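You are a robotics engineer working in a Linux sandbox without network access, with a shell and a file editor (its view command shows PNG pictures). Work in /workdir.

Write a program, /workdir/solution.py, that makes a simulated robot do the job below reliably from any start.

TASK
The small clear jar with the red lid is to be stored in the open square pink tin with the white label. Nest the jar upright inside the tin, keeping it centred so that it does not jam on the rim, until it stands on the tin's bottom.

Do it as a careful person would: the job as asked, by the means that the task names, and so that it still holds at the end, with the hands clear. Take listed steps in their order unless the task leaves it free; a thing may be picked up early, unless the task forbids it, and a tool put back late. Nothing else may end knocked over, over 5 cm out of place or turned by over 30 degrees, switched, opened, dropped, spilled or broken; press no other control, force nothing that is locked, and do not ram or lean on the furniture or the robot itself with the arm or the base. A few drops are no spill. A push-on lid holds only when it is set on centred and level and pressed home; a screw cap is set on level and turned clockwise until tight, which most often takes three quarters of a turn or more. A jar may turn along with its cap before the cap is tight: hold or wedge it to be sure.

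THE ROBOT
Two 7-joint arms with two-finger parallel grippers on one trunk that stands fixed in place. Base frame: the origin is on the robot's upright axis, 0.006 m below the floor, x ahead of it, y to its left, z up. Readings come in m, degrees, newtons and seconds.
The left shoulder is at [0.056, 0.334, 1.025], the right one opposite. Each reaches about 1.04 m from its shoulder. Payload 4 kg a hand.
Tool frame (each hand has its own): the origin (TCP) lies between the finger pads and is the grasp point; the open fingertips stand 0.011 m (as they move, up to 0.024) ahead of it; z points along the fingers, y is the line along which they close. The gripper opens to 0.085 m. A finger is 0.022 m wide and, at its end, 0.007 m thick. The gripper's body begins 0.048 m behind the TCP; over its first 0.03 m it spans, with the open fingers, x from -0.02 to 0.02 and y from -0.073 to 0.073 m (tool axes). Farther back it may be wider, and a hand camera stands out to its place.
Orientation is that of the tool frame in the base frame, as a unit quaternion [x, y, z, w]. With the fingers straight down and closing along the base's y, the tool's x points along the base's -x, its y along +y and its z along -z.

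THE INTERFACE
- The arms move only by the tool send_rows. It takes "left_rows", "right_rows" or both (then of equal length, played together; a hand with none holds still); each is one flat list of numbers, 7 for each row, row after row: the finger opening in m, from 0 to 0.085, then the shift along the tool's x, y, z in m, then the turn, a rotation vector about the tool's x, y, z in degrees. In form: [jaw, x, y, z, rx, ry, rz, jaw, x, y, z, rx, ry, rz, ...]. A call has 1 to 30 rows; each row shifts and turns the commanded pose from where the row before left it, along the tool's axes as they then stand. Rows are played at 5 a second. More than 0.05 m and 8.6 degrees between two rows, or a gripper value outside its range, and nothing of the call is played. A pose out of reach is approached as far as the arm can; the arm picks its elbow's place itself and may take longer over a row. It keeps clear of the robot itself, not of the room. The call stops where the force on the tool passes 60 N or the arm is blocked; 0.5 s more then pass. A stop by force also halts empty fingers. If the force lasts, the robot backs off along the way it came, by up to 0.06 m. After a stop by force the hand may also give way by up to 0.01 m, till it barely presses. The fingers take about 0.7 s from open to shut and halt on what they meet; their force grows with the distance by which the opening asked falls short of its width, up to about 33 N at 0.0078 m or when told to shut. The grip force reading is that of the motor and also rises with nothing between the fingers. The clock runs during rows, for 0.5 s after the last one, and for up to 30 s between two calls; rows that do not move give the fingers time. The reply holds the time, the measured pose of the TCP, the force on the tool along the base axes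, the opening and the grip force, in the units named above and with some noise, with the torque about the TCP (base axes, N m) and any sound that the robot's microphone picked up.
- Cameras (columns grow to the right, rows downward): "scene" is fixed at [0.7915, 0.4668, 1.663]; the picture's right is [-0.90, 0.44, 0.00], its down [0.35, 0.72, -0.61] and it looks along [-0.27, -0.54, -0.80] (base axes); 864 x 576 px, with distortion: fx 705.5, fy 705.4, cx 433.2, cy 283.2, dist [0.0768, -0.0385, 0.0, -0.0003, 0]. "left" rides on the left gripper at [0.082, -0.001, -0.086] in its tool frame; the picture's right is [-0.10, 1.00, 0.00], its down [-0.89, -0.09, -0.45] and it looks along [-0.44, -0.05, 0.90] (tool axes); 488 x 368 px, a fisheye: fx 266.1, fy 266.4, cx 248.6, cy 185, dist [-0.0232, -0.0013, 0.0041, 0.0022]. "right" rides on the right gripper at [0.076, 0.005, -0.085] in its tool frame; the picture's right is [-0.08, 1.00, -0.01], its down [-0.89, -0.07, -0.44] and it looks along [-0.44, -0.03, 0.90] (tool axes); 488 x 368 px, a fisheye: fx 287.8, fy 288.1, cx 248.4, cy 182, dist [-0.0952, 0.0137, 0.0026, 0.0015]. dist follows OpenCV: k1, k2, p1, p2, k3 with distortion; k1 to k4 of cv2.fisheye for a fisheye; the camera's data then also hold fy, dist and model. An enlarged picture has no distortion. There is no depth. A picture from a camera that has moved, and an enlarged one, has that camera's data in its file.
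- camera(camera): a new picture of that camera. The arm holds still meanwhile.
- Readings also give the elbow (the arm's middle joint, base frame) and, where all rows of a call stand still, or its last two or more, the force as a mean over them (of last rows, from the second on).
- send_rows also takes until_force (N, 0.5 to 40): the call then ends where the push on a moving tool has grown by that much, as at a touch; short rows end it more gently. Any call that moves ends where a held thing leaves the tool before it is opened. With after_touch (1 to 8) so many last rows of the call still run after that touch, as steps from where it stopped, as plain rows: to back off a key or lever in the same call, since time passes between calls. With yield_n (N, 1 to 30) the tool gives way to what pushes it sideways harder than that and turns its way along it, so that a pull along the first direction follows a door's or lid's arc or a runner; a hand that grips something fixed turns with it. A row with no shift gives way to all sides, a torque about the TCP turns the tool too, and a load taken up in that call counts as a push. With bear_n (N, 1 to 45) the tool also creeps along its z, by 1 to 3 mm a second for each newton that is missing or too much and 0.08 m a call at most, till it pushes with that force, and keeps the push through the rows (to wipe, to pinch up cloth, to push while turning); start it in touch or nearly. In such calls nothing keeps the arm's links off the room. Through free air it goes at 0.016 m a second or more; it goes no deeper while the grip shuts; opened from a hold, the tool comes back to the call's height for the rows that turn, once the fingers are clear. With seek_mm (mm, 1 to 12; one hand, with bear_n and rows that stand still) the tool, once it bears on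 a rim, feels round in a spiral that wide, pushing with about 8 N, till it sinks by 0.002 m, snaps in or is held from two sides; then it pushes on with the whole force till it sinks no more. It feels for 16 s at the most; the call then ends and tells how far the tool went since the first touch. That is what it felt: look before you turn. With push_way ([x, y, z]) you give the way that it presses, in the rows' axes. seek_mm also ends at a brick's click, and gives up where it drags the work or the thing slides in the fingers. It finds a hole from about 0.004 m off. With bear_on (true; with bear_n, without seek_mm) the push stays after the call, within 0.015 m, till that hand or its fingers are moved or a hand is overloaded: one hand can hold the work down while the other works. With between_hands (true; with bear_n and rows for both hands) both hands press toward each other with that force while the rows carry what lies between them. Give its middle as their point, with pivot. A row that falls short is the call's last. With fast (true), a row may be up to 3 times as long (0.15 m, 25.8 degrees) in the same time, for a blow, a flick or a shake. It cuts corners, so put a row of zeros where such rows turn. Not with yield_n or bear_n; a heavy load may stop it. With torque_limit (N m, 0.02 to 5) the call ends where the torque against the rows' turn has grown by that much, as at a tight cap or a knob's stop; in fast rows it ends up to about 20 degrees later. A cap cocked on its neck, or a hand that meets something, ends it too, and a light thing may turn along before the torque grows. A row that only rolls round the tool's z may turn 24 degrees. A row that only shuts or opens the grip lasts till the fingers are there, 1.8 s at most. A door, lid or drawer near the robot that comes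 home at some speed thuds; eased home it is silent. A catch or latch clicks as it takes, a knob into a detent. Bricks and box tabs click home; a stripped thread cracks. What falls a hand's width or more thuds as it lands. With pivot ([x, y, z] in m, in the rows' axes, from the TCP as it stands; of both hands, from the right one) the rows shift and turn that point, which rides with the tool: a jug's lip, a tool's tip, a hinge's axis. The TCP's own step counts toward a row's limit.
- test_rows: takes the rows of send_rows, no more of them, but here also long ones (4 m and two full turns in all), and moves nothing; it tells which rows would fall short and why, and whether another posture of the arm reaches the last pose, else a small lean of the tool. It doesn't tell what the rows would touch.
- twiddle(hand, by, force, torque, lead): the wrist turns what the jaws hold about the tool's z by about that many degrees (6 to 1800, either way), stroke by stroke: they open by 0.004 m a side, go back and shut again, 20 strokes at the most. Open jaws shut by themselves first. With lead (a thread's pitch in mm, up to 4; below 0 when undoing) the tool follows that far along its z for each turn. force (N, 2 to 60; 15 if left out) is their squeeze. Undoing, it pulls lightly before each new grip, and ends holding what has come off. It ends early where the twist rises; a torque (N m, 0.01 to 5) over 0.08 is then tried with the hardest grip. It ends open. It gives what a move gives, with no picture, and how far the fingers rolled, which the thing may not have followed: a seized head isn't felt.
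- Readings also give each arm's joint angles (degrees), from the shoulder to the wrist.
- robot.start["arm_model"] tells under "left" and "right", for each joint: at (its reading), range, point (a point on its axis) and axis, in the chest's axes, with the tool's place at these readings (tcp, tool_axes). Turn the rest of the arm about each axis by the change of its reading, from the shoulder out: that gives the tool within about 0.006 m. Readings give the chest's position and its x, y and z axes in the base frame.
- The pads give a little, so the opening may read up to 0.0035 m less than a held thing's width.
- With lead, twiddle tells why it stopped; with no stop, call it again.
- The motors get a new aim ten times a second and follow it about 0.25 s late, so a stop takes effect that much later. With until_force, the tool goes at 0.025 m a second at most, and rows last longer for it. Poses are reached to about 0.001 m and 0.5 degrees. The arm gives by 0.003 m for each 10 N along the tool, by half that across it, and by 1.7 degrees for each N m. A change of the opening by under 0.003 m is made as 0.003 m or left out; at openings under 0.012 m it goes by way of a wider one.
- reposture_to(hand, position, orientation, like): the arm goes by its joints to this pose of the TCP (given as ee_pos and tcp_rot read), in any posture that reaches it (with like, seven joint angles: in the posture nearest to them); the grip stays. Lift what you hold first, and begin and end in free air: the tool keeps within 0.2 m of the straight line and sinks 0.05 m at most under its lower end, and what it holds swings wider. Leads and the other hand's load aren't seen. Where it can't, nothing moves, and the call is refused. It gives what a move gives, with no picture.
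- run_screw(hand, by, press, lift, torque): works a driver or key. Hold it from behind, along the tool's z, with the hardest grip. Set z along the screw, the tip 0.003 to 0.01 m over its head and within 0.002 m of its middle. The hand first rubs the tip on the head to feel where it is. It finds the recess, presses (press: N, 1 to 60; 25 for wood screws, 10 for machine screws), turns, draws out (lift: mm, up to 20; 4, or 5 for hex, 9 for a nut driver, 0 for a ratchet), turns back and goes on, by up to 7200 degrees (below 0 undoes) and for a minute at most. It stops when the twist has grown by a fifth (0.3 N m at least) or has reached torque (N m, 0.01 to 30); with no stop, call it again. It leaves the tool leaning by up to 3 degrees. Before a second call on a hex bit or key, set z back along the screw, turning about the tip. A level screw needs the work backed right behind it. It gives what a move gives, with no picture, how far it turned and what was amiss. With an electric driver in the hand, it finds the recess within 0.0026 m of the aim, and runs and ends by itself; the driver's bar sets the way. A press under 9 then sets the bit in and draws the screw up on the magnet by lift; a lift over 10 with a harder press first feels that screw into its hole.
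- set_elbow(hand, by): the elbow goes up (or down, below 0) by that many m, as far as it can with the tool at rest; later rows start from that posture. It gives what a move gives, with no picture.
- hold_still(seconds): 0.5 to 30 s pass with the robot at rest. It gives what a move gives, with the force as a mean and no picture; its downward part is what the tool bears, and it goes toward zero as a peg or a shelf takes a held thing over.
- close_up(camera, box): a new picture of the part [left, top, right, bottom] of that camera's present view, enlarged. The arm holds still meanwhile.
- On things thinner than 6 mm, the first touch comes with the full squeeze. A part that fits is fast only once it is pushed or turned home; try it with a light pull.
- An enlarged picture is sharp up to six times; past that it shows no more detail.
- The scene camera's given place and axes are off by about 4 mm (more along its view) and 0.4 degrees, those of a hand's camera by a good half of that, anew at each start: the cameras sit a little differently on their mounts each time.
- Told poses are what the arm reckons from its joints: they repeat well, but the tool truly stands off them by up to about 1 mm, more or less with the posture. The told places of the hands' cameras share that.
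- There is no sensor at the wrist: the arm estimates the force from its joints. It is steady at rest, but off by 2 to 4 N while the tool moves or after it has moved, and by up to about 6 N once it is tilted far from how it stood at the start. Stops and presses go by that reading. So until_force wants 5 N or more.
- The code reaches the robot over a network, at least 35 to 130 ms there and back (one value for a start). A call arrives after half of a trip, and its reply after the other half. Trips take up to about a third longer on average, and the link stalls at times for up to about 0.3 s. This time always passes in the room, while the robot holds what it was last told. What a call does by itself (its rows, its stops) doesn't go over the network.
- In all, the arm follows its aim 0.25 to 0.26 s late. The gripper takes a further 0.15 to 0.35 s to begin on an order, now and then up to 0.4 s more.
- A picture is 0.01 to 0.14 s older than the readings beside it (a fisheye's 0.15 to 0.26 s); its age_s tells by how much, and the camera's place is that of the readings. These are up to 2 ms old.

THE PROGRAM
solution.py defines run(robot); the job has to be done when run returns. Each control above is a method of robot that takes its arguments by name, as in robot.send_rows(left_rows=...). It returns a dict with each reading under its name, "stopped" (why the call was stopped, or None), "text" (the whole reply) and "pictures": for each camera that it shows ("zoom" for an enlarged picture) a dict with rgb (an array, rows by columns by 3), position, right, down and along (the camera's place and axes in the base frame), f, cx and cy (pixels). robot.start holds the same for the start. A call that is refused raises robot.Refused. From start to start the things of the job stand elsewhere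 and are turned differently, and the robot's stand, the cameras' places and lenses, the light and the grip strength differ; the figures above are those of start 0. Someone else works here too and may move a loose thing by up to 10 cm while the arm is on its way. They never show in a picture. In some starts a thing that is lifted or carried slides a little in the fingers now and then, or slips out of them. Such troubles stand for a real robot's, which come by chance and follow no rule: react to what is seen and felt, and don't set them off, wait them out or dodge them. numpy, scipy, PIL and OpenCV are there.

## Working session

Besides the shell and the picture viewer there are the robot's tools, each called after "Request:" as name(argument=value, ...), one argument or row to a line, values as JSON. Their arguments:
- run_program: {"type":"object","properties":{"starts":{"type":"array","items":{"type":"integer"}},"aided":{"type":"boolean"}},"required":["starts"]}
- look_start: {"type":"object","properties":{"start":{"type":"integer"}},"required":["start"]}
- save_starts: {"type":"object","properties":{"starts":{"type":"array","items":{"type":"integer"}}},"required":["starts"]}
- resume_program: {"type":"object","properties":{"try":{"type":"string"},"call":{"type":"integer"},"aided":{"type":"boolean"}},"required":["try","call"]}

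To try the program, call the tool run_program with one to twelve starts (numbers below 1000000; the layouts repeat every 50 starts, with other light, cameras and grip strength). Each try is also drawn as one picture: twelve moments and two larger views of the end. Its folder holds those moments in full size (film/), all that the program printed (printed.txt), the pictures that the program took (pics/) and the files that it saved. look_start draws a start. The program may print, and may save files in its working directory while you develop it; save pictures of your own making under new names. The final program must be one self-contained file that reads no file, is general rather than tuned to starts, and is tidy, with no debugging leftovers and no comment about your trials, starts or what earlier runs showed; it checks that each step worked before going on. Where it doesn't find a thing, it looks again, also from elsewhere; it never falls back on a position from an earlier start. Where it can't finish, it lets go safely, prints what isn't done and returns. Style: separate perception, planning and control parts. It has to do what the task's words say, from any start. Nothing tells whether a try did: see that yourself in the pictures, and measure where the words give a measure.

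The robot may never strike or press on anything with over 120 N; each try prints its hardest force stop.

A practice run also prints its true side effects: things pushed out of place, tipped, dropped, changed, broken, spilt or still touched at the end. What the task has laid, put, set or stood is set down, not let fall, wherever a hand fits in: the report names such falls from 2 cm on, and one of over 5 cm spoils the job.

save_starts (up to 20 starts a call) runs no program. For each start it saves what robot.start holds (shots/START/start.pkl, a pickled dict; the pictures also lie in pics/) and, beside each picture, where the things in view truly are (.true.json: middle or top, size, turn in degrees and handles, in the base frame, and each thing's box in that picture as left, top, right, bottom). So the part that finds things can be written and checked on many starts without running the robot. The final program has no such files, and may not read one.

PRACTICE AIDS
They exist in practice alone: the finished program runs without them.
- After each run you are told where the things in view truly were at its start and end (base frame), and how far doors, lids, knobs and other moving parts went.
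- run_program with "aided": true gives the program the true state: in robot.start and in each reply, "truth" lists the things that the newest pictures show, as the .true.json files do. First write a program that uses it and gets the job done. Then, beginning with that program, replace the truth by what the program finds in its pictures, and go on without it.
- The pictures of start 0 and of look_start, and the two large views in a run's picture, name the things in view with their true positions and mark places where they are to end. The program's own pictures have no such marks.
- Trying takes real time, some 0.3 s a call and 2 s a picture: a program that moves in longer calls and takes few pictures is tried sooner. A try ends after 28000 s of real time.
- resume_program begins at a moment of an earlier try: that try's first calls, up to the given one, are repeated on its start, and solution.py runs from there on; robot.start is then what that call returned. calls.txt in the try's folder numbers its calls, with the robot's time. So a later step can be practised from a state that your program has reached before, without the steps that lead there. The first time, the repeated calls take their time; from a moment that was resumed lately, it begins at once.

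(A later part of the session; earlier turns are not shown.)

Request:
run_program(
  starts=[252,255,258,250,271,275,257,259],
  aided=true,
)

```text
start 252: the program ran to its end; ended at 380 s after 339 calls; force stops 0; side effects: none; picture: runs/029_start252/film.png
truly, at the start (base frame, m): trim jar middle [0.582, 0.175, 0.85], turned -136.0 degrees; tea tin middle [0.76, -0.157, 0.859], turned 44.0 degrees; flask cup middle [0.738, 0.118, 1.034], turned 54.0 degrees
truly, at the end (base frame, m): trim jar middle [0.758, -0.158, 0.854], turned -129.0 degrees; tea tin middle [0.758, -0.158, 0.859], turned 43.0 degrees; sponge middle [0.697, -0.062, 0.819]; flask cup middle [0.738, 0.118, 1.034], turned 54.0 degrees; vacuum flask middle [0.738, 0.118, 0.929], turned 54.0 degrees; lid middle [0.945, -0.103, 0.811], turned 101.0 degrees; teaspoon middle [0.882, -0.333, 0.81], turned 6.0 degrees; tap spout middle [0.529, 0.783, 1.133], turned to 0.0 degrees (shut 0.0, open 60.0); enamel mug middle [1.013, 0.121, 0.842], turned 132.0 degrees
truly, parts that move: tap spout turns from 0 (shut) to 60 (open) degrees: 0 at the start, 0 to 0 on the way, 0 at the end
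236s carry:the jar is not in the fingers. h=46 r=256 | 282s carry:the jar is not in the fingers. h=44 r=276 | Done: the jar stands upright on the tin's bottom.

start 255: the program ran to its end; ended at 406 s after 300 calls; force stops 0; side effects: none; picture: runs/029_start255/film.png
truly, at the start (base frame, m): trim jar middle [0.4, 0.223, 0.849], turned 122.0 degrees; tea tin middle [0.438, -0.202, 0.858], turned 95.0 degrees; flask cup middle [0.506, 0.147, 1.034], turned -14.0 degrees; vacuum flask middle [0.506, 0.147, 0.928], turned -14.0 degrees; lid middle [0.552, -0.19, 0.811], turned -55.0 degrees; sponge middle [0.351, 0.061, 0.818]; teaspoon middle [0.368, -0.348, 0.809], turned -26.0 degrees; kettle lid middle [0.679, -0.417, 1.016], turned to -0.0 degrees (shut 0.0, open 82.0); enamel mug middle [0.702, -0.196, 0.842], turned 141.0 degrees; enamel mug middle [0.778, -0.037, 0.842], turned 8.0 degrees
truly, at the end (base frame, m): trim jar middle [0.439, -0.205, 0.853], turned 121.0 degrees; tea tin middle [0.439, -0.205, 0.858], turned 94.0 degrees; teaspoon middle [0.368, -0.348, 0.809], turned -26.0 degrees; lid middle [0.552, -0.19, 0.811], turned -55.0 degrees; kettle lid middle [0.679, -0.417, 1.016], turned to -0.0 degrees (shut 0.0, open 82.0); sponge middle [0.351, 0.061, 0.818]; enamel mug middle [0.702, -0.196, 0.842], turned 141.0 degrees; kettle middle [0.689, -0.443, 0.916], turned -69.0 degrees; kettle switch middle [0.607, -0.5, 0.84], turned to 0.0 degrees (shut 0.0, open 14.0); kettle base middle [0.677, -0.413, 0.813], turned -69.0 degrees; flask cup middle [0.506, 0.147, 1.034], turned -14.0 degrees; lunch box lid middle [0.447, -0.609, 0.869], turned to -0.0 degrees (shut 0.0, open 105.0); vacuum flask middle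 [0.506, 0.147, 0.928], turned -14.0 degrees; lunch box middle [0.449, -0.608, 0.823], turned -56.0 degrees
truly, parts that move: kettle lid turns from 0 (shut) to 82 (open) degrees: -0 at the start, -0 to -0 on the way, -0 at the end; kettle switch turns from 0 (shut) to 14 (open) degrees: 0 at the start, 0 to 0 on the way, 0 at the end; lunch box lid turns from 0 (shut) to 105 (open) degrees: -0 at the start, -0 to -0 on the way, -0 at the end
LAID 90 | 107s take_hold:the jar is not in the fingers. h=33 r=416 | 154s take_hold:the jar is not in the fingers. h=34 r=416 | 201s take_hold:the jar is not in the fingers. h=35 r=407 | 248s take_hold:the jar is not in the fingers. h=34 r=402 | STOOD 0 | Done: the jar stands upright on the tin's bottom.

start 258: the program ran to its end; ended at 428 s after 347 calls; force stops 0; side effects: jar tipped; jar on the floor; picture: runs/029_start258/film.png
truly, at the start (base frame, m): trim jar middle [0.539, 0.108, 0.847], turned -69.0 degrees; tea tin middle [0.695, -0.112, 0.856], turned 138.0 degrees; flask cup middle [0.739, 0.064, 1.032], turned -42.0 degrees; sponge middle [0.646, -0.018, 0.816]
truly, at the end (base frame, m): trim jar middle [0.571, 0.27, 0.034], turned -47.0 degrees; tea tin middle [0.695, -0.112, 0.856], turned 138.0 degrees; lid middle [0.815, -0.292, 0.809], turned 24.0 degrees; flask cup middle [0.739, 0.064, 1.032], turned -42.0 degrees; vacuum flask middle [0.739, 0.064, 0.926], turned -42.0 degrees; enamel mug middle [1.021, -0.164, 0.84], turned 174.0 degrees; enamel mug middle [0.974, -0.026, 0.84], turned 86.0 degrees; sponge middle [0.646, -0.018, 0.816]; kettle lid middle [0.975, -0.522, 1.014], turned to -0.0 degrees (shut 0.0, open 82.0); teaspoon middle [0.65, -0.477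, 0.807], turned 16.0 degrees; kettle middle [0.986, -0.547, 0.914], turned -65.0 degrees; kettle base middle [0.973, -0.519, 0.811], turned -65.0 degrees; enamel mug middle [1.013, 0.125, 0.84], turned -34.0 degrees
truly, parts that move: kettle lid turns from 0 (shut) to 82 (open) degrees: -0 at the start, -0 to -0 on the way, -0 at the end
** t=35.7 trim jar moved [56. -5.  0.] since t=31.6 | LAID 90 | STOOD 90 | 186s measure:the jar is not where it seemed to be | 216s measure:the jar is not where it seemed to be | 240s measure:the jar is not where it seemed to be | 282s measure:the jar is not where it seemed to be | 325s measure:the jar is not where it seemed to be | 375s measure:the jar is not where it seemed to be | 426s measure:the jar is not where it seemed to be | Not done: the jar does not stand in the tin, as the jar is not where i

start 250: the program ran to its end; ended at 367 s after 301 calls; force stops 0; side effects: jar tipped; picture: runs/029_start250/film.png
truly, at the start (base frame, m): trim jar middle [0.713, 0.137, 0.854], turned 152.0 degrees; tea tin middle [0.798, -0.077, 0.863], turned -159.0 degrees; sponge middle [0.728, 0.029, 0.822]
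truly, at the end (base frame, m): trim jar middle [0.711, 0.216, 0.84], turned 168.0 degrees; tea tin middle [0.798, -0.077, 0.863], turned -159.0 degrees; lid middle [0.89, -0.226, 0.815], turned 56.0 degrees; teaspoon middle [0.712, -0.271, 0.813], turned 52.0 degrees; sponge middle [0.728, 0.029, 0.822]; flask cup middle [0.945, 0.16, 1.038], turned -33.0 degrees; enamel mug middle [1.082, -0.161, 0.846], turned 156.0 degrees; kettle lid middle [1.018, -0.455, 1.021], turned to -0.0 degrees (shut 0.0, open 82.0); vacuum flask middle [0.945, 0.16, 0.933], turned -33.0 degrees; kettle middle [1.026, -0.482, 0.92], turned -73.0 degrees; kettle base middle [1.016, -0.452, 0.818], turned -73.0 degrees
truly, parts that move: kettle lid turns from 0 (shut) to 82 (open) degrees: -0 at the start, -0 to -0 on the way, -0 at the end; kettle switch turns from 0 (shut) to 14 (open) degrees: 0 at the start, 0 to 0 on the way, 0 at the end; lunch box lid turns from 0 (shut) to 105 (open) degrees: -0 at the start, -0 to -0 on the way, -0 at the end
LAID 90 | 91s measure:two looks at the jar disagree. | 138s measure:two looks at the jar disagree. | 187s measure:the jar is not where it seemed to be | 230s measure:the jar is not where it seemed to be | 273s measure:the jar is not where it seemed to be | 327s measure:the jar is not where it seemed to be | 366s measure:the jar is not where it seemed to be | Not done: the jar does not stand in the tin, as the jar is not where i

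start 271: the program ran to its end; ended at 244 s after 176 calls; force stops 0; side effects: none; picture: runs/029_start271/film.png
truly, at the start (base frame, m): trim jar middle [0.362, 0.16, 0.854], turned -139.0 degrees; tea tin middle [0.49, -0.162, 0.863], turned 140.0 degrees; flask cup middle [0.518, 0.09, 1.038], turned -12.0 degrees; vacuum flask middle [0.518, 0.09, 0.933], turned -12.0 degrees; sponge middle [0.414, 0.025, 0.823]; teaspoon middle [0.386, -0.344, 0.814], turned -8.0 degrees; lid middle [0.57, -0.319, 0.815], turned -49.0 degrees; enamel mug middle [0.799, -0.061, 0.846], turned 24.0 degrees
truly, at the end (base frame, m): trim jar middle [0.49, -0.161, 0.858], turned 79.0 degrees; tea tin middle [0.49, -0.161, 0.863], turned 142.0 degrees; flask cup middle [0.518, 0.09, 1.038], turned -12.0 degrees; vacuum flask middle [0.518, 0.09, 0.933], turned -12.0 degrees; sponge middle [0.414, 0.025, 0.823]; lid middle [0.57, -0.319, 0.815], turned -49.0 degrees; teaspoon middle [0.386, -0.344, 0.814], turned -8.0 degrees; lunch box lid middle [0.325, -0.668, 0.874], turned to -0.0 degrees (shut 0.0, open 105.0); enamel mug middle [0.799, -0.061, 0.846], turned 24.0 degrees; enamel mug middle [0.793, -0.226, 0.846], turned 117.0 degrees; lunch box middle [0.328, -0.667, 0.828], turned -68.0 degrees; enamel mug middle [0.837, 0.076, 0.846], turned 38.0 degrees
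truly, parts that move: lunch box lid turns from 0 (shut) to 105 (open) degrees: -0 at the start, -0 to -0 on the way, -0 at the end; kettle lid turns from 0 (shut) to 82 (open) degrees: -0 at the start, -0 to -0 on the way, -0 at the end; kettle switch turns from 0 (shut) to 14 (open) degrees: 0 at the start, 0 to 0 on the way, 0 at the end
LAID 90 | STOOD 0 | Done: the jar stands upright on the tin's bottom.

start 275: the program ran to its end; ended at 257 s after 253 calls; force stops 0; side effects: jar tipped; jar on the floor; picture: runs/029_start275/film.png
truly, at the start (base frame, m): trim jar middle [0.487, 0.089, 0.847], turned 130.0 degrees; tea tin middle [0.549, -0.094, 0.856], turned 123.0 degrees; flask cup middle [0.652, 0.01, 1.032], turned -23.0 degrees; sponge middle [0.433, -0.141, 0.816]; vacuum flask middle [0.652, 0.01, 0.926], turned -23.0 degrees
truly, at the end (base frame, m): tea tin middle [0.549, -0.094, 0.856], turned 123.0 degrees; flask cup middle [0.652, 0.01, 1.032], turned -23.0 degrees; vacuum flask middle [0.652, 0.01, 0.926], turned -23.0 degrees; sponge middle [0.433, -0.141, 0.816]
truly, parts that move: cold tap turns from 0 (shut) to 85 (open) degrees: 0 at the start, 0 to 0 on the way, 0 at the end; tap spout turns from 0 (shut) to 60 (open) degrees: 0 at the start, 0 to 0 on the way, 0 at the end; kettle lid turns from 0 (shut) to 82 (open) degrees: -0 at the start, -0 to -0 on the way, -0 at the end
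LAID 90 | 84s measure:the jar is not where it seemed to be | 116s measure:the jar is not where it seemed to be | 140s measure:the jar is not where it seemed to be | 170s survey:no upright jar is to be seen. | 199s survey:no upright jar is to be seen. | 227s survey:no upright jar is to be seen. | 255s survey:no upright jar is to be seen. | Not done: the jar does not stand in the tin, as no upright jar is to b

start 257: the program ran to its end; ended at 364 s after 310 calls; force stops 0; side effects: jar tipped; jar on the floor; picture: runs/029_start257/film.png
truly, at the start (base frame, m): trim jar middle [0.769, 0.286, 0.849], turned 171.0 degrees; tea tin middle [0.824, 0.062, 0.858], turned 170.0 degrees
truly, at the end (base frame, m): trim jar middle [0.273, -0.155, 0.036], turned -97.0 degrees; tea tin middle [0.824, 0.062, 0.858], turned 170.0 degrees
truly, parts that move: kettle lid turns from 0 (shut) to 82 (open) degrees: -0 at the start, -0 to -0 on the way, -0 at the end
LAID 90 | 86s measure:the jar is not where it seemed to be | 131s measure:the jar is not where it seemed to be | 182s measure:the jar is not where it seemed to be | 231s survey:no upright jar is to be seen. | 282s measure:the jar is not where it seemed to be | 321s survey:no upright jar is to be seen. | 362s survey:no upright jar is to be seen. | Not done: the jar does not stand in the tin, as no upright jar is to b

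start 259: the program ran to its end; ended at 157 s after 127 calls; force stops 0; side effects: jar tipped; jar on the floor; picture: runs/029_start259/film.png
truly, at the start (base frame, m): trim jar middle [0.679, 0.316, 0.843], turned -173.0 degrees; tea tin middle [0.715, -0.132, 0.852], turned 144.0 degrees
truly, at the end (base frame, m): trim jar middle [0.331, -0.837, 0.043], turned -9.0 degrees; tea tin middle [0.715, -0.132, 0.852], turned 144.0 degrees
** t=37.7 trim jar moved [-31. -54.   0.] since t=31.1 | LAID 180 | 133s measure:the jar is not where it seemed to be | 136s untwist:the hand has no clear way. | 140s untwist:the hand has no clear way. | 144s untwist:the hand has no clear way. | 148s untwist:the hand has no clear way. | 152s untwist:the hand has no clear way. | 156s untwist:the hand has no clear way. | Not done: the jar does not stand in the tin, as the hand has no clear
```

```bash
cd /workdir && for s in 255 258 271; do echo "=== $s"; cut -c1-220 runs/029_start$s/trace.txt | grep -v untwist | head -90; done
```

```text
=== 255
t=2.8 survey jar err [-10.8 -32.   28. ] s=1.0000 tilt 0 tin err [ 4.  13.5 -2. ] s=1.0000 yaw 1.0 flask [49.8 15.2] [0.506, 0.147, 1.034]
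t=12.8 choose_arm right cost 0.3 park 55
t=18.7 fit tin err [ 1.  -1.1 -1.3] s=1.0000 yaw -0.4
t=22.1 fit tin err [ 0.2 -0.6 -0.6] s=1.0000 yaw -0.5
t=22.1 measure tin err [ 0.4 -0.8  0.2] s=0.9954 yaw -0.5 cam 0.75 [0.1 3.2 4. ]
t=30.4 fit jar err [ 0.9 -2.1 -1. ] s=1.0000 tilt 0
t=34.1 fit jar err [ 0.7 -1.3 -0.1] s=1.0000 tilt 0
t=34.1 measure jar err [ 0.8 -1.5  0.5] s=0.9958 tilt 0 cam 0.75 [0.1 3.2 4. ]
t=34.1 locate lying=False yaw 0 centre err [ 0.8 -1.5  1. ] q=[ 49.1  41.7 -31.7  73.6  45.2  59.6 -68.1]
lay 28 [-0. -0.  0.] 1 22.018317407499953 76.0
t=38.2 fit jar err [ 0.6 -0.9  0.5] s=0.9958 tilt 0
t=41.5 fit jar err [ 0.5 -0.8  0.2] s=0.9958 tilt 0
t=44.5 take_hold o=0.0564 pose [23.5 24.   0. ] q=[ 50.5  45.1 -28.4  78.   48.2  52.5 -73. ]
t=44.5 grasp 
t=62.2 survey jar err [-43.5  -8.  -35.1] s=0.9958 tilt 90 tin err [ 2.9 10.7  0.2] s=0.9954 yaw 1.0 flask [50.6 14.4] [0.506, 0.147, 1.034]
t=64.4 choose_arm right cost 0.1 park 55
t=69.4 fit tin err [ 1.1 -1.2  0.6] s=0.9954 yaw -0.4
t=72.9 fit tin err [ 0.1 -0.5  0.6] s=0.9954 yaw -0.4
t=72.9 measure tin err [ 0.3 -0.6  0.4] s=0.9965 yaw -0.4 cam 0.75 [0.1 3.2 4. ]
t=81.8 measure jar err [-25.1 -11.1 -36.4] s=0.9996 tilt 90 cam 0.75 [0.1 3.2 4. ]
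t=81.8 locate lying=True yaw 24 centre err [-68.5 -30.4  -0.4] q=[ 30.2  26.8 -60.4 102.2  47.8  51.7 -59. ]
      re-aim, tracking error [-0.8  1.3 -0.4] q=[ 15.3  -2.7  -0.7  81.9  -0.2 100.8   1.5]
t=95.1 choose_arm right cost 0.2 park 55
Setback: the jar is not in the fingers.
      before release tilt 90 z 33 pose [ 24.  -17.5   2.2] q=[ 52.9  50.9 -17.2  70.7   0.2  71.6 -41.2]
t=114.1 release 
t=120.0 survey jar err [-42.8  -9.4 -37.3] s=0.9996 tilt 90 tin err [ 2.8 10.9  0.4] s=0.9965 yaw 1.0 flask [50.6 15.2] [0.506, 0.147, 1.034]
t=122.3 choose_arm right cost 0.1 park 55
t=127.1 fit tin err [ 0.9 -0.9 -0.2] s=0.9965 yaw -0.4
t=130.7 fit tin err [ 0.1 -0.5  0.3] s=0.9965 yaw -0.4
t=130.7 measure tin err [ 0.3 -0.6  0.7] s=0.9941 yaw -0.4 cam 0.75 [0.1 3.2 4. ]
t=139.2 measure jar err [-24.5 -12.4 -36.7] s=1.0000 tilt 90 cam 0.75 [0.1 3.2 4. ]
t=139.2 locate lying=True yaw 24 centre err [-67.9 -31.7   2.3] q=[ 46.5  19.4 -34.2 101.9  31.4  43.9 -45.6]
t=143.2 choose_arm right cost 0.2 park 55
Setback: the jar is not in the fingers.
      before release tilt 90 z 33 pose [ 24.  -17.5   2.6] q=[ 46.9  53.5 -29.9  69.8  10.1  72.7 -47.8]
t=161.0 release 
t=166.9 survey jar err [-42.  -13.  -36.6] s=1.0000 tilt 90 tin err [2.8 9.4 0.7] s=0.9941 yaw 1.0 flask [50.6 15.2] [0.506, 0.147, 1.034]
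t=169.1 choose_arm right cost 0.1 park 55
t=173.8 fit tin err [ 0.7 -1.3  0.9] s=0.9941 yaw -0.4
t=177.4 fit tin err [ 0.1 -0.6  0.6] s=0.9941 yaw -0.4
t=177.4 measure tin err [ 0.3 -0.7 -0.1] s=0.9976 yaw -0.4 cam 0.75 [0.1 3.2 4. ]
t=185.6 measure jar err [-24.5 -12.7 -37.8] s=1.0000 tilt 90 cam 0.75 [0.1 3.2 4. ]
t=185.6 locate lying=True yaw 28 centre err [-66.4 -35.    1.2] q=[ 38.2  22.1 -45.5 102.   38.4  46.2 -51.1]
t=189.7 choose_arm right cost 0.2 park 55
Setback: the jar is not in the fingers.
      before release tilt 90 z 33 pose [ 28.  -17.4  -4.4] q=[ 47.6  58.8 -38.8  62.7  22.9  82.8 -54. ]
t=207.4 release 
t=213.5 survey jar err [-40.3 -13.8 -37.8] s=1.0000 tilt 90 tin err [ 2.8 10.8 -0.1] s=0.9976 yaw 1.0 flask [50.6 15.2] [0.506, 0.147, 1.034]
t=215.2 choose_arm right cost 0.1 park 55
t=220.2 fit tin err [ 0.8 -1.2 -0.3] s=0.9976 yaw -0.4
t=223.7 fit tin err [ 0.2 -0.7  0.1] s=0.9976 yaw -0.3
t=223.7 measure tin err [ 0.3 -0.9  0.4] s=0.9956 yaw -0.3 cam 0.75 [0.1 3.2 4. ]
t=233.0 measure jar err [-23.9 -15.2 -37.1] s=0.9999 tilt 90 cam 0.75 [0.1 3.2 4. ]
t=233.0 locate lying=True yaw 28 centre err [-65.8 -37.5   1.9] q=[ 35.9  23.  -47.7 101.4  39.3  47.  -51.3]
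t=237.0 choose_arm right cost 0.2 park 55
Setback: the jar is not in the fingers.
      before release tilt 90 z 33 pose [ 28.  -17.8  -4.3] q=[ 47.   59.4 -39.2  61.7  23.2  83.9 -53.1]
t=256.3 release 
t=262.3 survey jar err [-33.3 -23.  -37.1] s=0.9999 tilt 90 tin err [ 2.8 10.6  0.4] s=0.9956 yaw 1.0 flask [50.6 15.2] [0.506, 0.147, 1.034]
t=264.0 choose_arm right cost 0.1 park 55
t=268.8 fit tin err [ 0.9 -1.2  0.3] s=0.9956 yaw -0.4
t=272.2 fit tin err [-0.4 -0.2  2. ] s=0.9956 yaw -0.1
t=272.2 measure tin err [-0.  -0.6  3.5] s=0.9864 yaw -0.1 cam 0.75 [0.1 3.2 4. ]
t=282.7 measure jar err [-32.8 -33.6 -33. ] s=0.9999 tilt 90 cam 0.75 [0.1 3.2 4. ]
t=282.7 locate lying=True yaw 220 centre err [ 3.6 -3.1  6. ] q=[ 33.8  20.1 -48.4 104.4  37.7  45.6 -51. ]
t=286.6 choose_arm right cost 0.2 park 55
t=297.8 take_hold o=0.0685 pose [40.  61.6  6.4] q=[  55.3   54.5  -32.   128.4  140.2   75.7 -164.3]
   t=308.1 F=[1.4, -1.4, -1.5] o=0.0685 stopped in row 26 (right hand): force
   t=309.5 F=[2.0, -0.8, 1.0] o=0.0685 stopped in row 4 (right hand): force
      felt at depth 109.7 true 109 off [130.7 373.1] jar-hand [-15.4  -0.3] tin-est [0.4 0.4] tilt 10 0 relyaw 13 tinyaw 95.0 head 38.7 lean -17.2
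      before release tilt 10 z 51 pose [ 38.7 -17.2  -0.2] q=[ 42.5  66.5 -56.4  49.5  38.5  95.4 -43.4]
t=315.7 release 
t=317.7 stand_up tilt 0
t=320.2 survey jar err [3.3 1.1 5.1] s=0.9999 tilt 0 tin err [1.  6.4 3.5] s=0.9864 yaw 1.0 flask [50.6 15.2] [0.506, 0.147, 1.034]
t=322.1 choose_arm right cost 0.1 park 55
t=327.0 fit tin err [ 0.9 -1.2  3.8] s=0.9864 yaw -0.4
t=330.4 fit tin err [ 0.1 -0.4  2.3] s=0.9864 yaw -0.4
t=330.4 measure tin err [ 0.3 -0.5  0.2] s=0.9978 yaw -0.4 cam 0.75 [0.1 3.2 4. ]
t=335.2 fit jar err [ 1.9 -0.7 -0.7] s=0.9999 tilt 0
t=338.8 fit jar err [ 0.9 -0.1  0. ] s=0.9999 tilt 0
t=338.8 measure jar err [ 1.2 -0.1  0.5] s=0.9968 tilt 0 cam 0.75 [0.1 3.2 4. ]
t=338.8 locate lying=False yaw 0 centre err [ 1.2 -0.1  1. ] q=[ 25.1  37.8 -60.8  97.1  52.5  47.7 -41.9]
t=342.8 fit jar err [ 0.7 -0.1  0.2] s=0.9968 tilt 0
t=346.2 fit jar err [ 0.7 -0.1  0. ] s=0.9968 tilt 0
t=349.5 take_hold o=0.0567 pose [63.3 24.   0. ] q=[ 29.4  40.7 -53.2 102.3  59.7  39.2 -49.4]
t=349.5 grasp 
t=363.0 fit jar err [-0.2  0.   0.2] s=0.9968 tilt 0
t=363.0 find_foot off [-0.2 -0.  -0.9] lean 24 o=0.0567 g=41.3 q=[-23.9, 23.5, -68.2, 121.5, 45.5, 31.7, -36.4]
t=367.2 carry 
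=== 258
t=2.8 survey jar err [-2.2 -9.   0. ] s=1.0000 tilt 0 tin err [-2.5 -7.5  0. ] s=1.0000 yaw 0.0 flask [73.   6.4] [0.739, 0.064, 1.032]
t=12.7 choose_arm right cost 0.0 park 55
t=19.7 fit tin err [-0.7 -1.9 -2.6] s=1.0000 yaw 0.1
t=23.2 fit tin err [-0.5 -1.5 -1.2] s=1.0000 yaw 0.2
t=23.2 measure tin err [-0.6 -1.6  0.1] s=0.9925 yaw 0.2 cam 0.77 [ 2.6  1.7 -4.4]
t=28.1 fit jar err [-0.  -1.5 -1.2] s=1.0000 tilt 0
t=31.6 fit jar err [-0.1 -1.  -0.5] s=1.0000 tilt 0
t=31.6 measure jar err [-0.  -1.1 -0. ] s=0.9971 tilt 0 cam 0.77 [ 2.6  1.7 -4.4]
t=31.6 locate lying=False yaw 0 centre err [-0.  -1.1  0.5] q=[ 53.3  34.8  18.8  82.  -17.8  41.5  13.6]
lay 1907 [0.1 0.4 0. ] 1 34.60996997647036 76.0
   ** t=35.7 trim jar moved [56. -5.  0.] since t=31.6
t=36.8 fit FAILED
prelude the lid is not where it belongs at the fingers
t=42.5 survey jar err [-1.9 -9.7  0.2] s=0.9971 tilt 0 tin err [-2.6 -8.1  0.1] s=0.9925 yaw 0.0 flask [73.   6.4] [0.739, 0.064, 1.032]
t=44.2 choose_arm right cost 0.0 park 55
t=47.7 fit tin err [-1.1 -1.9  0.2] s=0.9925 yaw 0.1
t=51.1 fit tin err [-0.5 -1.7  0.2] s=0.9925 yaw 0.2
t=51.1 measure tin err [-0.7 -1.7 -0.3] s=0.9945 yaw 0.2 cam 0.77 [ 2.6  1.7 -4.4]
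t=55.3 fit jar err [-0.1 -1.7  0.1] s=0.9971 tilt 0
t=58.7 fit jar err [ 0.1 -1.1  0. ] s=0.9971 tilt 0
t=58.7 measure jar err [ 0.  -1.3 -0.4] s=0.9993 tilt 0 cam 0.77 [ 2.6  1.7 -4.4]
t=58.7 locate lying=False yaw 0 centre err [ 0.  -1.3  0.1] q=[ 49.1  39.8  19.7  72.  -19.   47.   13.4]
lay 2305 [ 0.2  0.1 -0. ] 1 15.614686031029208 76.0
t=63.2 fit jar err [ 0.2 -1.  -0.3] s=0.9993 tilt 0
t=66.5 fit jar err [ 0.1 -0.9 -0.4] s=0.9993 tilt 0
t=69.8 take_hold o=0.0573 pose [39.3 24.   0. ] q=[ 48.6  43.7  18.5  76.7 -21.8  38.7  16.1]
t=69.8 grasp 
t=86.9 survey jar err [-45.8 -10.8 -39.4] s=0.9993 tilt 90 tin err [-2.7 -6.7 -0.3] s=0.9945 yaw 0.0 flask [73.8  4.8] [0.739, 0.064, 1.032]
t=88.7 choose_arm right cost 0.0 park 55
t=92.4 fit tin err [-0.9 -2.  -0.3] s=0.9945 yaw 0.2
t=96.0 fit tin err [-0.4 -1.7  0.1] s=0.9945 yaw 0.3
t=96.0 measure tin err [-0.5 -1.8  0.1] s=0.9941 yaw 0.3 cam 0.77 [ 2.6  1.7 -4.4]
t=103.3 measure jar err [-47.2 -11.6 -38.4] s=0.9999 tilt 90 cam 0.77 [ 2.6  1.7 -4.4]
t=103.3 locate lying=True yaw 196 centre err [-1.5  1.5  0.6] q=[ 69.1  52.6  56.1  52.7 -34.1  68.  -17.9]
      re-aim, tracking error [ 0.3 -0.3  0.3] q=[-25.6  -2.8  -6.8  81.8  -0.3 100.7   1.5]
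t=119.7 choose_arm left cost 0.4 park -55
t=134.2 take_hold o=0.0681 pose [16.  62.1 -6.3] q=[  17.9   53.7  -20.2  114.7  128.9   64.8 -164.3]
      before release tilt 11 z 34 pose [ 80.4 -16.9   0. ] q=[-15.5  64.9 -44.6  48.3  23.   76.9 -93.5]
   t=147.5 F=[-1.3, 1.7, 2.1] o=0.0752 heard: thud
t=150.8 release 
t=153.0 stand_up tilt 90
t=155.5 survey jar err [130.6  -8.6 826.7] s=0.9999 tilt 90 tin err [-1.  -8.3  0.1] s=0.9941 yaw 0.0 flask [73.8  4.8] [0.739, 0.064, 1.032]
      re-aim, tracking error [ 1.  -0.9 -0.6] q=[-12.8  -1.9   5.4  81.2  -0.1 100.9   0.6]
t=170.3 choose_arm right cost 0.4 park 55
t=175.1 fit tin err [-1.5 -2.3  0.3] s=0.9941 yaw 0.3
t=178.7 fit tin err [-1.1 -1.4 -0.4] s=0.9941 yaw 0.2
t=178.7 measure tin err [-0.7 -1.6 -1.5] s=1.0003 yaw 0.2 cam 0.77 [ 2.6  1.7 -4.4]
Setback: the jar is not where it seemed to be.
t=197.4 survey jar err [ 327.1 -381.4  854.5] s=1.0000 tilt 90 tin err [-1.7 -7.1 -1.5] s=1.0003 yaw 0.0 flask [73.   6.4] [0.739, 0.064, 1.032]
      re-aim, tracking error [-2.4  0.3 -0.9] q=[ 11.4  -2.6  -4.6  81.9   0.  100.6   1.5]
t=205.5 choose_arm right cost 0.4 park 55
t=209.0 fit tin err [-0.9 -2.2 -1.6] s=1.0003 yaw 0.2
t=212.6 fit tin err [-0.6 -1.6 -1.1] s=1.0003 yaw 0.2
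t=212.6 measure tin err [-0.8 -1.8 -0.8] s=0.9985 yaw 0.2 cam 0.77 [ 2.6  1.7 -4.4]
Setback: the jar is not where it seemed to be.
t=227.4 survey jar err [ 329.  -382.4  855.4] s=1.0000 tilt 90 tin err [-1.8 -7.3 -0.8] s=0.9985 yaw 0.0 flask [73.   6.4] [0.739, 0.064, 1.032]
t=229.2 choose_arm right cost 0.4 park 55
t=232.8 fit tin err [-1.4 -2.2 -0.7] s=0.9985 yaw 0.3
t=236.3 fit tin err [-0.7 -1.6 -0.8] s=0.9985 yaw 0.3
t=236.3 measure tin err [-0.7 -1.7 -1.3] s=1.0008 yaw 0.3 cam 0.77 [ 2.6  1.7 -4.4]
Setback: the jar is not where it seemed to be.
      re-aim, tracking error [-0.4  0.1  1.3] q=[ 15.7  -2.1  -0.2  81.   -0.1 101.4   1.4]
t=268.0 survey jar err [ 373.  -378.8  854.6] s=1.0000 tilt 90 tin err [-2.2 -6.2 -1.3] s=1.0008 yaw 0.0 flask [73.8  4.8] [0.739, 0.064, 1.032]
t=269.7 choose_arm right cost 0.9 park 55
t=273.9 fit tin err [-0.5 -2.1 -2. ] s=1.0008 yaw 0.2
t=277.6 fit tin err [-0.5 -1.9 -1.2] s=1.0008 yaw 0.3
t=277.6 measure tin err [-0.9 -1.9 -0.6] s=0.9968 yaw 0.3 cam 0.77 [ 2.6  1.7 -4.4]
Setback: the jar is not where it seemed to be.
      re-aim, tracking error [ 1.   0.8 -1.4] q=[ 13.1  -2.1  -2.6  81.5  -0.2 100.7   1.5]
t=309.9 survey jar err [ 390.5 -398.7  825.8] s=1.0000 tilt 90 tin err [-2.4 -7.9 -0.6] s=0.9968 yaw 0.0 flask [73.8  4.8] [0.739, 0.064, 1.032]
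t=311.7 choose_arm right cost 1.0 park 55
t=315.9 fit tin err [-1.1 -2.3 -1.4] s=0.9968 yaw 0.6
t=320.0 fit tin err [-0.8 -1.9 -0.4] s=0.9968 yaw 0.2
t=320.0 measure tin err [-1.3 -2.  -0.1] s=0.9937 yaw 0.2 cam 0.77 [ 2.6  1.7 -4.4]
Setback: the jar is not where it seemed to be.
t=359.3 survey jar err [ 336.3 -447.9  856.7] s=1.0000 tilt 90 tin err [-1.3 -8.  -0.1] s=0.9937 yaw 0.0 flask [73.   6.4] [0.739, 0.064, 1.032]
t=363.5 choose_arm right cost 0.4 park 55
t=367.1 fit tin err [-1.8 -2.1  1.3] s=0.9937 yaw 0.2
t=370.8 fit tin err [-0.9 -1.7  0.4] s=0.9937 yaw 0.2
t=370.8 measure tin err [-0.5 -1.8 -1.2] s=1.0021 yaw 0.2 cam 0.77 [ 2.6  1.7 -4.4]
Setback: the jar is not where it seemed to be.
t=410.9 survey jar err [ 389.8 -440.7  824.5] s=1.0000 tilt 90 tin err [-2.  -7.8 -1.2] s=1.0021 yaw 0.0 flask [73.8  4.8] [0.739, 0.064, 1.032]
t=415.0 choose_arm right cost 0.8 park 55
t=418.7 fit tin err [-0.7 -2.1 -1.9] s=1.0021 yaw 0.3
t=422.1 fit tin err [-0.3 -1.6 -1. ] s=1.0021 yaw 0.2
t=422.1 measure tin err [-0.8 -1.8 -0.5] s=0.9987 yaw 0.2 cam 0.77 [ 2.6  1.7 -4.4]
Setback: the jar is not where it seemed to be.
Not done: the jar does not stand in the tin, as the jar is not where it seemed to be.
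=== 271
t=2.9 survey jar err [ 8.7 -3.3 -6. ] s=1.0000 tilt 0 tin err [10.5 -5.5 -6. ] s=1.0000 yaw -2.0 flask [51.4  8.8] [0.518, 0.09, 1.038]
t=13.0 choose_arm right cost 0.0 park 60
t=20.2 fit tin err [ 0.8  0.3 -0.2] s=1.0000 yaw 0.4
t=23.8 fit tin err [0.6 0.4 0.8] s=1.0000 yaw 0.4
t=23.8 measure tin err [0.6 0.4 1.7] s=0.9944 yaw 0.4 cam 0.83 [1.4 0.4 0.1]
t=28.1 fit jar err [0.  0.1 0.8] s=1.0000 tilt 0
t=31.8 fit jar err [-0.4 -0.3  0.7] s=1.0000 tilt 0
t=31.8 measure jar err [-0.3 -0.2  0.8] s=0.9995 tilt 0 cam 0.83 [1.4 0.4 0.1]
t=31.8 locate lying=False yaw 0 centre err [-0.3 -0.2  0.3] q=[ 38.   28.5 -29.9  94.7  25.   38.1 -20. ]
lay 2348 [-0.  -0.4  0. ] -1 -48.46613421297956 -28.0
t=36.4 fit jar err [-0.2 -0.3  0.8] s=0.9995 tilt 0
t=40.0 fit jar err [-0.4 -0.4  0.5] s=0.9995 tilt 0
t=43.0 take_hold o=0.0573 pose [58.7 24.   0. ] q=[ 41.6  32.5 -24.6 100.   29.5  28.5 -24.6]
t=43.0 grasp 
t=65.1 survey jar err [ 33.8 -35.9 -42.2] s=0.9995 tilt 90 tin err [ 1.6 -0.1  1.7] s=0.9944 yaw -2.0 flask [52.2  8. ] [0.518, 0.09, 1.038]
      re-aim, tracking error [-0.2  0.6 -1. ] q=[-138.4    2.8 -120.3   80.8    2.4  100.8    1.1]
t=78.8 choose_arm left cost 0.2 park -55
t=84.2 fit tin err [-0.5  0.6  1.2] s=0.9944 yaw 0.3
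t=87.8 fit tin err [-0.5  0.3  1.5] s=0.9944 yaw 0.3
t=87.8 measure tin err [-0.5  0.3  1.4] s=0.9942 yaw 0.3 cam 0.77 [-1.6  0.9 -0.9]
t=94.7 measure jar err [ 32.3 -35.9 -41.1] s=1.0001 tilt 90 cam 0.77 [-1.6  0.9 -0.9]
t=94.7 locate lying=True yaw 312 centre err [ 0.5 -0.6  0.9] q=[-114.9  -41.5 -148.2   63.2  -40.    65.1   54.3]
      re-aim, tracking error [-0.2  0.8  0.7] q=[-16.7  -2.4   1.3  81.4   0.3 100.8   0.9]
t=110.0 choose_arm right cost 0.2 park 55
t=121.0 take_hold o=0.0673 pose [-48.  -17.5   7.8] q=[-11.   27.6  -7.1 117.4 -20.8  45.1 -26.2]
   t=130.3 F=[-0.1, -1.1, 1.9] o=0.0673 stopped in row 21 (right hand): force
   t=131.6 F=[0.7, -0.7, 2.1] o=0.0673 stopped in row 3 (right hand): force
      felt at depth 107.3 true 109 off [  51.5 -151.3] jar-hand [9.8 0.7] tin-est [0.5 0.3] tilt 10 0 relyaw 5 tinyaw 140.0 head -62.8 lean 61.6
      before release tilt 11 z 52 pose [-62.8  61.6   0.1] q=[  77.8   47.2   28.4  124.9   43.2   52.4 -154.1]
t=138.2 release 
t=140.2 stand_up tilt 0
t=142.9 survey jar err [0.8 0.5 2.1] s=1.0001 tilt 0 tin err [ 5.  -0.2  1.4] s=0.9942 yaw -2.0 flask [51.4  9.6] [0.518, 0.09, 1.038]
      re-aim, tracking error [-0.1  1.5 -0.3] q=[-24.1  -2.7  -5.3  81.9   0.  100.8   1.5]
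t=154.8 choose_arm left cost 0.2 park -55
t=160.8 fit tin err [-0.2  0.7  1.7] s=0.9942 yaw 0.3
t=164.5 fit tin err [-0.2  0.3  1.4] s=0.9942 yaw 0.3
t=164.5 measure tin err [-0.2  0.4  0.8] s=0.9973 yaw 0.3 cam 0.77 [-1.6  0.9 -0.9]
t=168.4 fit jar err [-1.2  0.1 -0.2] s=1.0001 tilt 0
t=172.1 fit jar err [-0.7  0.   0.8] s=1.0001 tilt 0
t=172.1 measure jar err [-0.8 -0.   1.5] s=0.9957 tilt 0 cam 0.77 [-1.6  0.9 -0.9]
t=172.1 locate lying=False yaw 0 centre err [-0.8 -0.   1. ] q=[ 52.   39.6 -18.6  71.8  17.4  46.6 -11.7]
t=177.0 fit jar err [-0.6 -0.3  1.6] s=0.9957 tilt 0
t=180.5 fit jar err [-0.5 -0.   1.3] s=0.9957 tilt 0
t=183.9 take_hold o=0.0568 pose [-62.1  24.    0. ] q=[ 53.   43.  -16.5  77.2  19.1  37.8 -13.9]
t=183.9 grasp 
t=192.2 fit jar err [-1.  -0.5  1. ] s=0.9957 tilt 0
t=192.2 find_foot off [-0.   0.3  0.4] lean 24 o=0.0568 g=34.0 q=[35.1, 42.4, -31.8, 74.2, 14.6, 46.2, 17.9]
t=197.1 carry 
t=198.4 fit jar err [-0.9  0.3  0.8] s=0.9957 tilt 0
t=198.4 find_foot off [-0.2  0.4  0.3] lean 24 o=0.0568 g=33.9 q=[23.2, 40.4, -37.9, 62.6, 11.2, 63.0, 31.8]
   t=203.6 F=[-0.3, -0.4, -2.0] o=0.0568 stopped in row 10 (left hand): force
      felt at depth 4.6 true 5 off [0. 0.] jar-hand [0.2 0. ] tin-est [0.4 0.1] tilt 0 0 relyaw 2 tinyaw 140.0 head -84.7 lean 24.1
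t=204.9 fit jar err [-0.5  0.   0.9] s=0.9957 tilt 0
t=204.9 find_foot off [-0.4  0.4  0.3] lean 24 o=0.0568 g=33.9 q=[22.9, 41.1, -37.5, 66.1, 11.4, 59.0, 31.9]
   t=208.7 F=[-0.1, 0.7, -2.2] o=0.0568 stopped in row 5 (left hand): force
      felt at depth 4.6 true 6 off [0. 0.] jar-hand [0.8 0.4] tin-est [0.4 0.1] tilt 0 0 relyaw 6 tinyaw 140.0 head -81.1 lean 24.0
t=210.0 fit jar err [-0.8 -0.1  0.6] s=0.9957 tilt 0
t=210.0 find_foot off [-0.   0.4  0.5] lean 24 o=0.0568 g=33.9 q=[24.0, 40.1, -35.9, 67.2, 11.5, 57.6, 27.9]
   t=213.8 F=[0.4, 0.0, -1.6] o=0.0568 stopped in row 5 (left hand): force
      felt at depth 4.7 true 5 off [0. 0.] jar-hand [0.1 0.9] tin-est [0.4 0.2] tilt 0 0 relyaw 17 tinyaw 140.0 head -88.4 lean 24.3
t=215.1 fit jar err [0.  0.3 0.9] s=0.9957 tilt 0
t=215.1 find_foot off [-0.2  0.3  0.4] lean 24 o=0.0568 g=34.1 q=[21.9, 42.3, -39.0, 64.5, 10.9, 60.9, 36.1]
   t=218.7 F=[1.2, 1.2, -1.5] o=0.0568 stopped in row 5 (left hand): force
      felt at depth 5.0 true 6 off [0. 0.] jar-hand [-0.3  0.3] tin-est [-0.6 -0.8] tilt 0 0 relyaw 13 tinyaw 140.0 head -91.9 lean 24.1
t=219.9 fit jar err [-0.6 -0.2  0.7] s=0.9957 tilt 0
t=219.9 find_foot off [-0.7  0.4  0.4] lean 24 o=0.0568 g=33.2 q=[21.8, 43.4, -39.9, 62.9, 11.2, 62.8, 39.6]
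t=225.7 enter_tin depth 28.6 offdiag 7
   t=231.2 F=[0.1, 1.3, -1.9] o=0.0568 stopped in row 10 (left hand): force
      felt at depth 80.6 true 81 off [0. 0.] jar-hand [1.1 0.2] tin-est [ 0.2 -0.9] tilt 0 0 relyaw 9 tinyaw 140.0 head -78.0 lean 24.0
t=231.2 lower depth 80.1 FALL 28
      before release tilt 1 z 80 pose [-78.  24.   0.] q=[ 25.2  42.9 -32.5  75.9  13.   45.6  24.4]
t=239.8 release 
t=242.2 fit jar err [-0.8 -0.   0.6] s=0.9957 tilt 0
t=242.2 fit tin err [-1.3  0.3  3.7] s=0.9973 yaw -0.5
t=242.2 seat over nested -0.9
Done: the jar stands upright on the tin's bottom.
```

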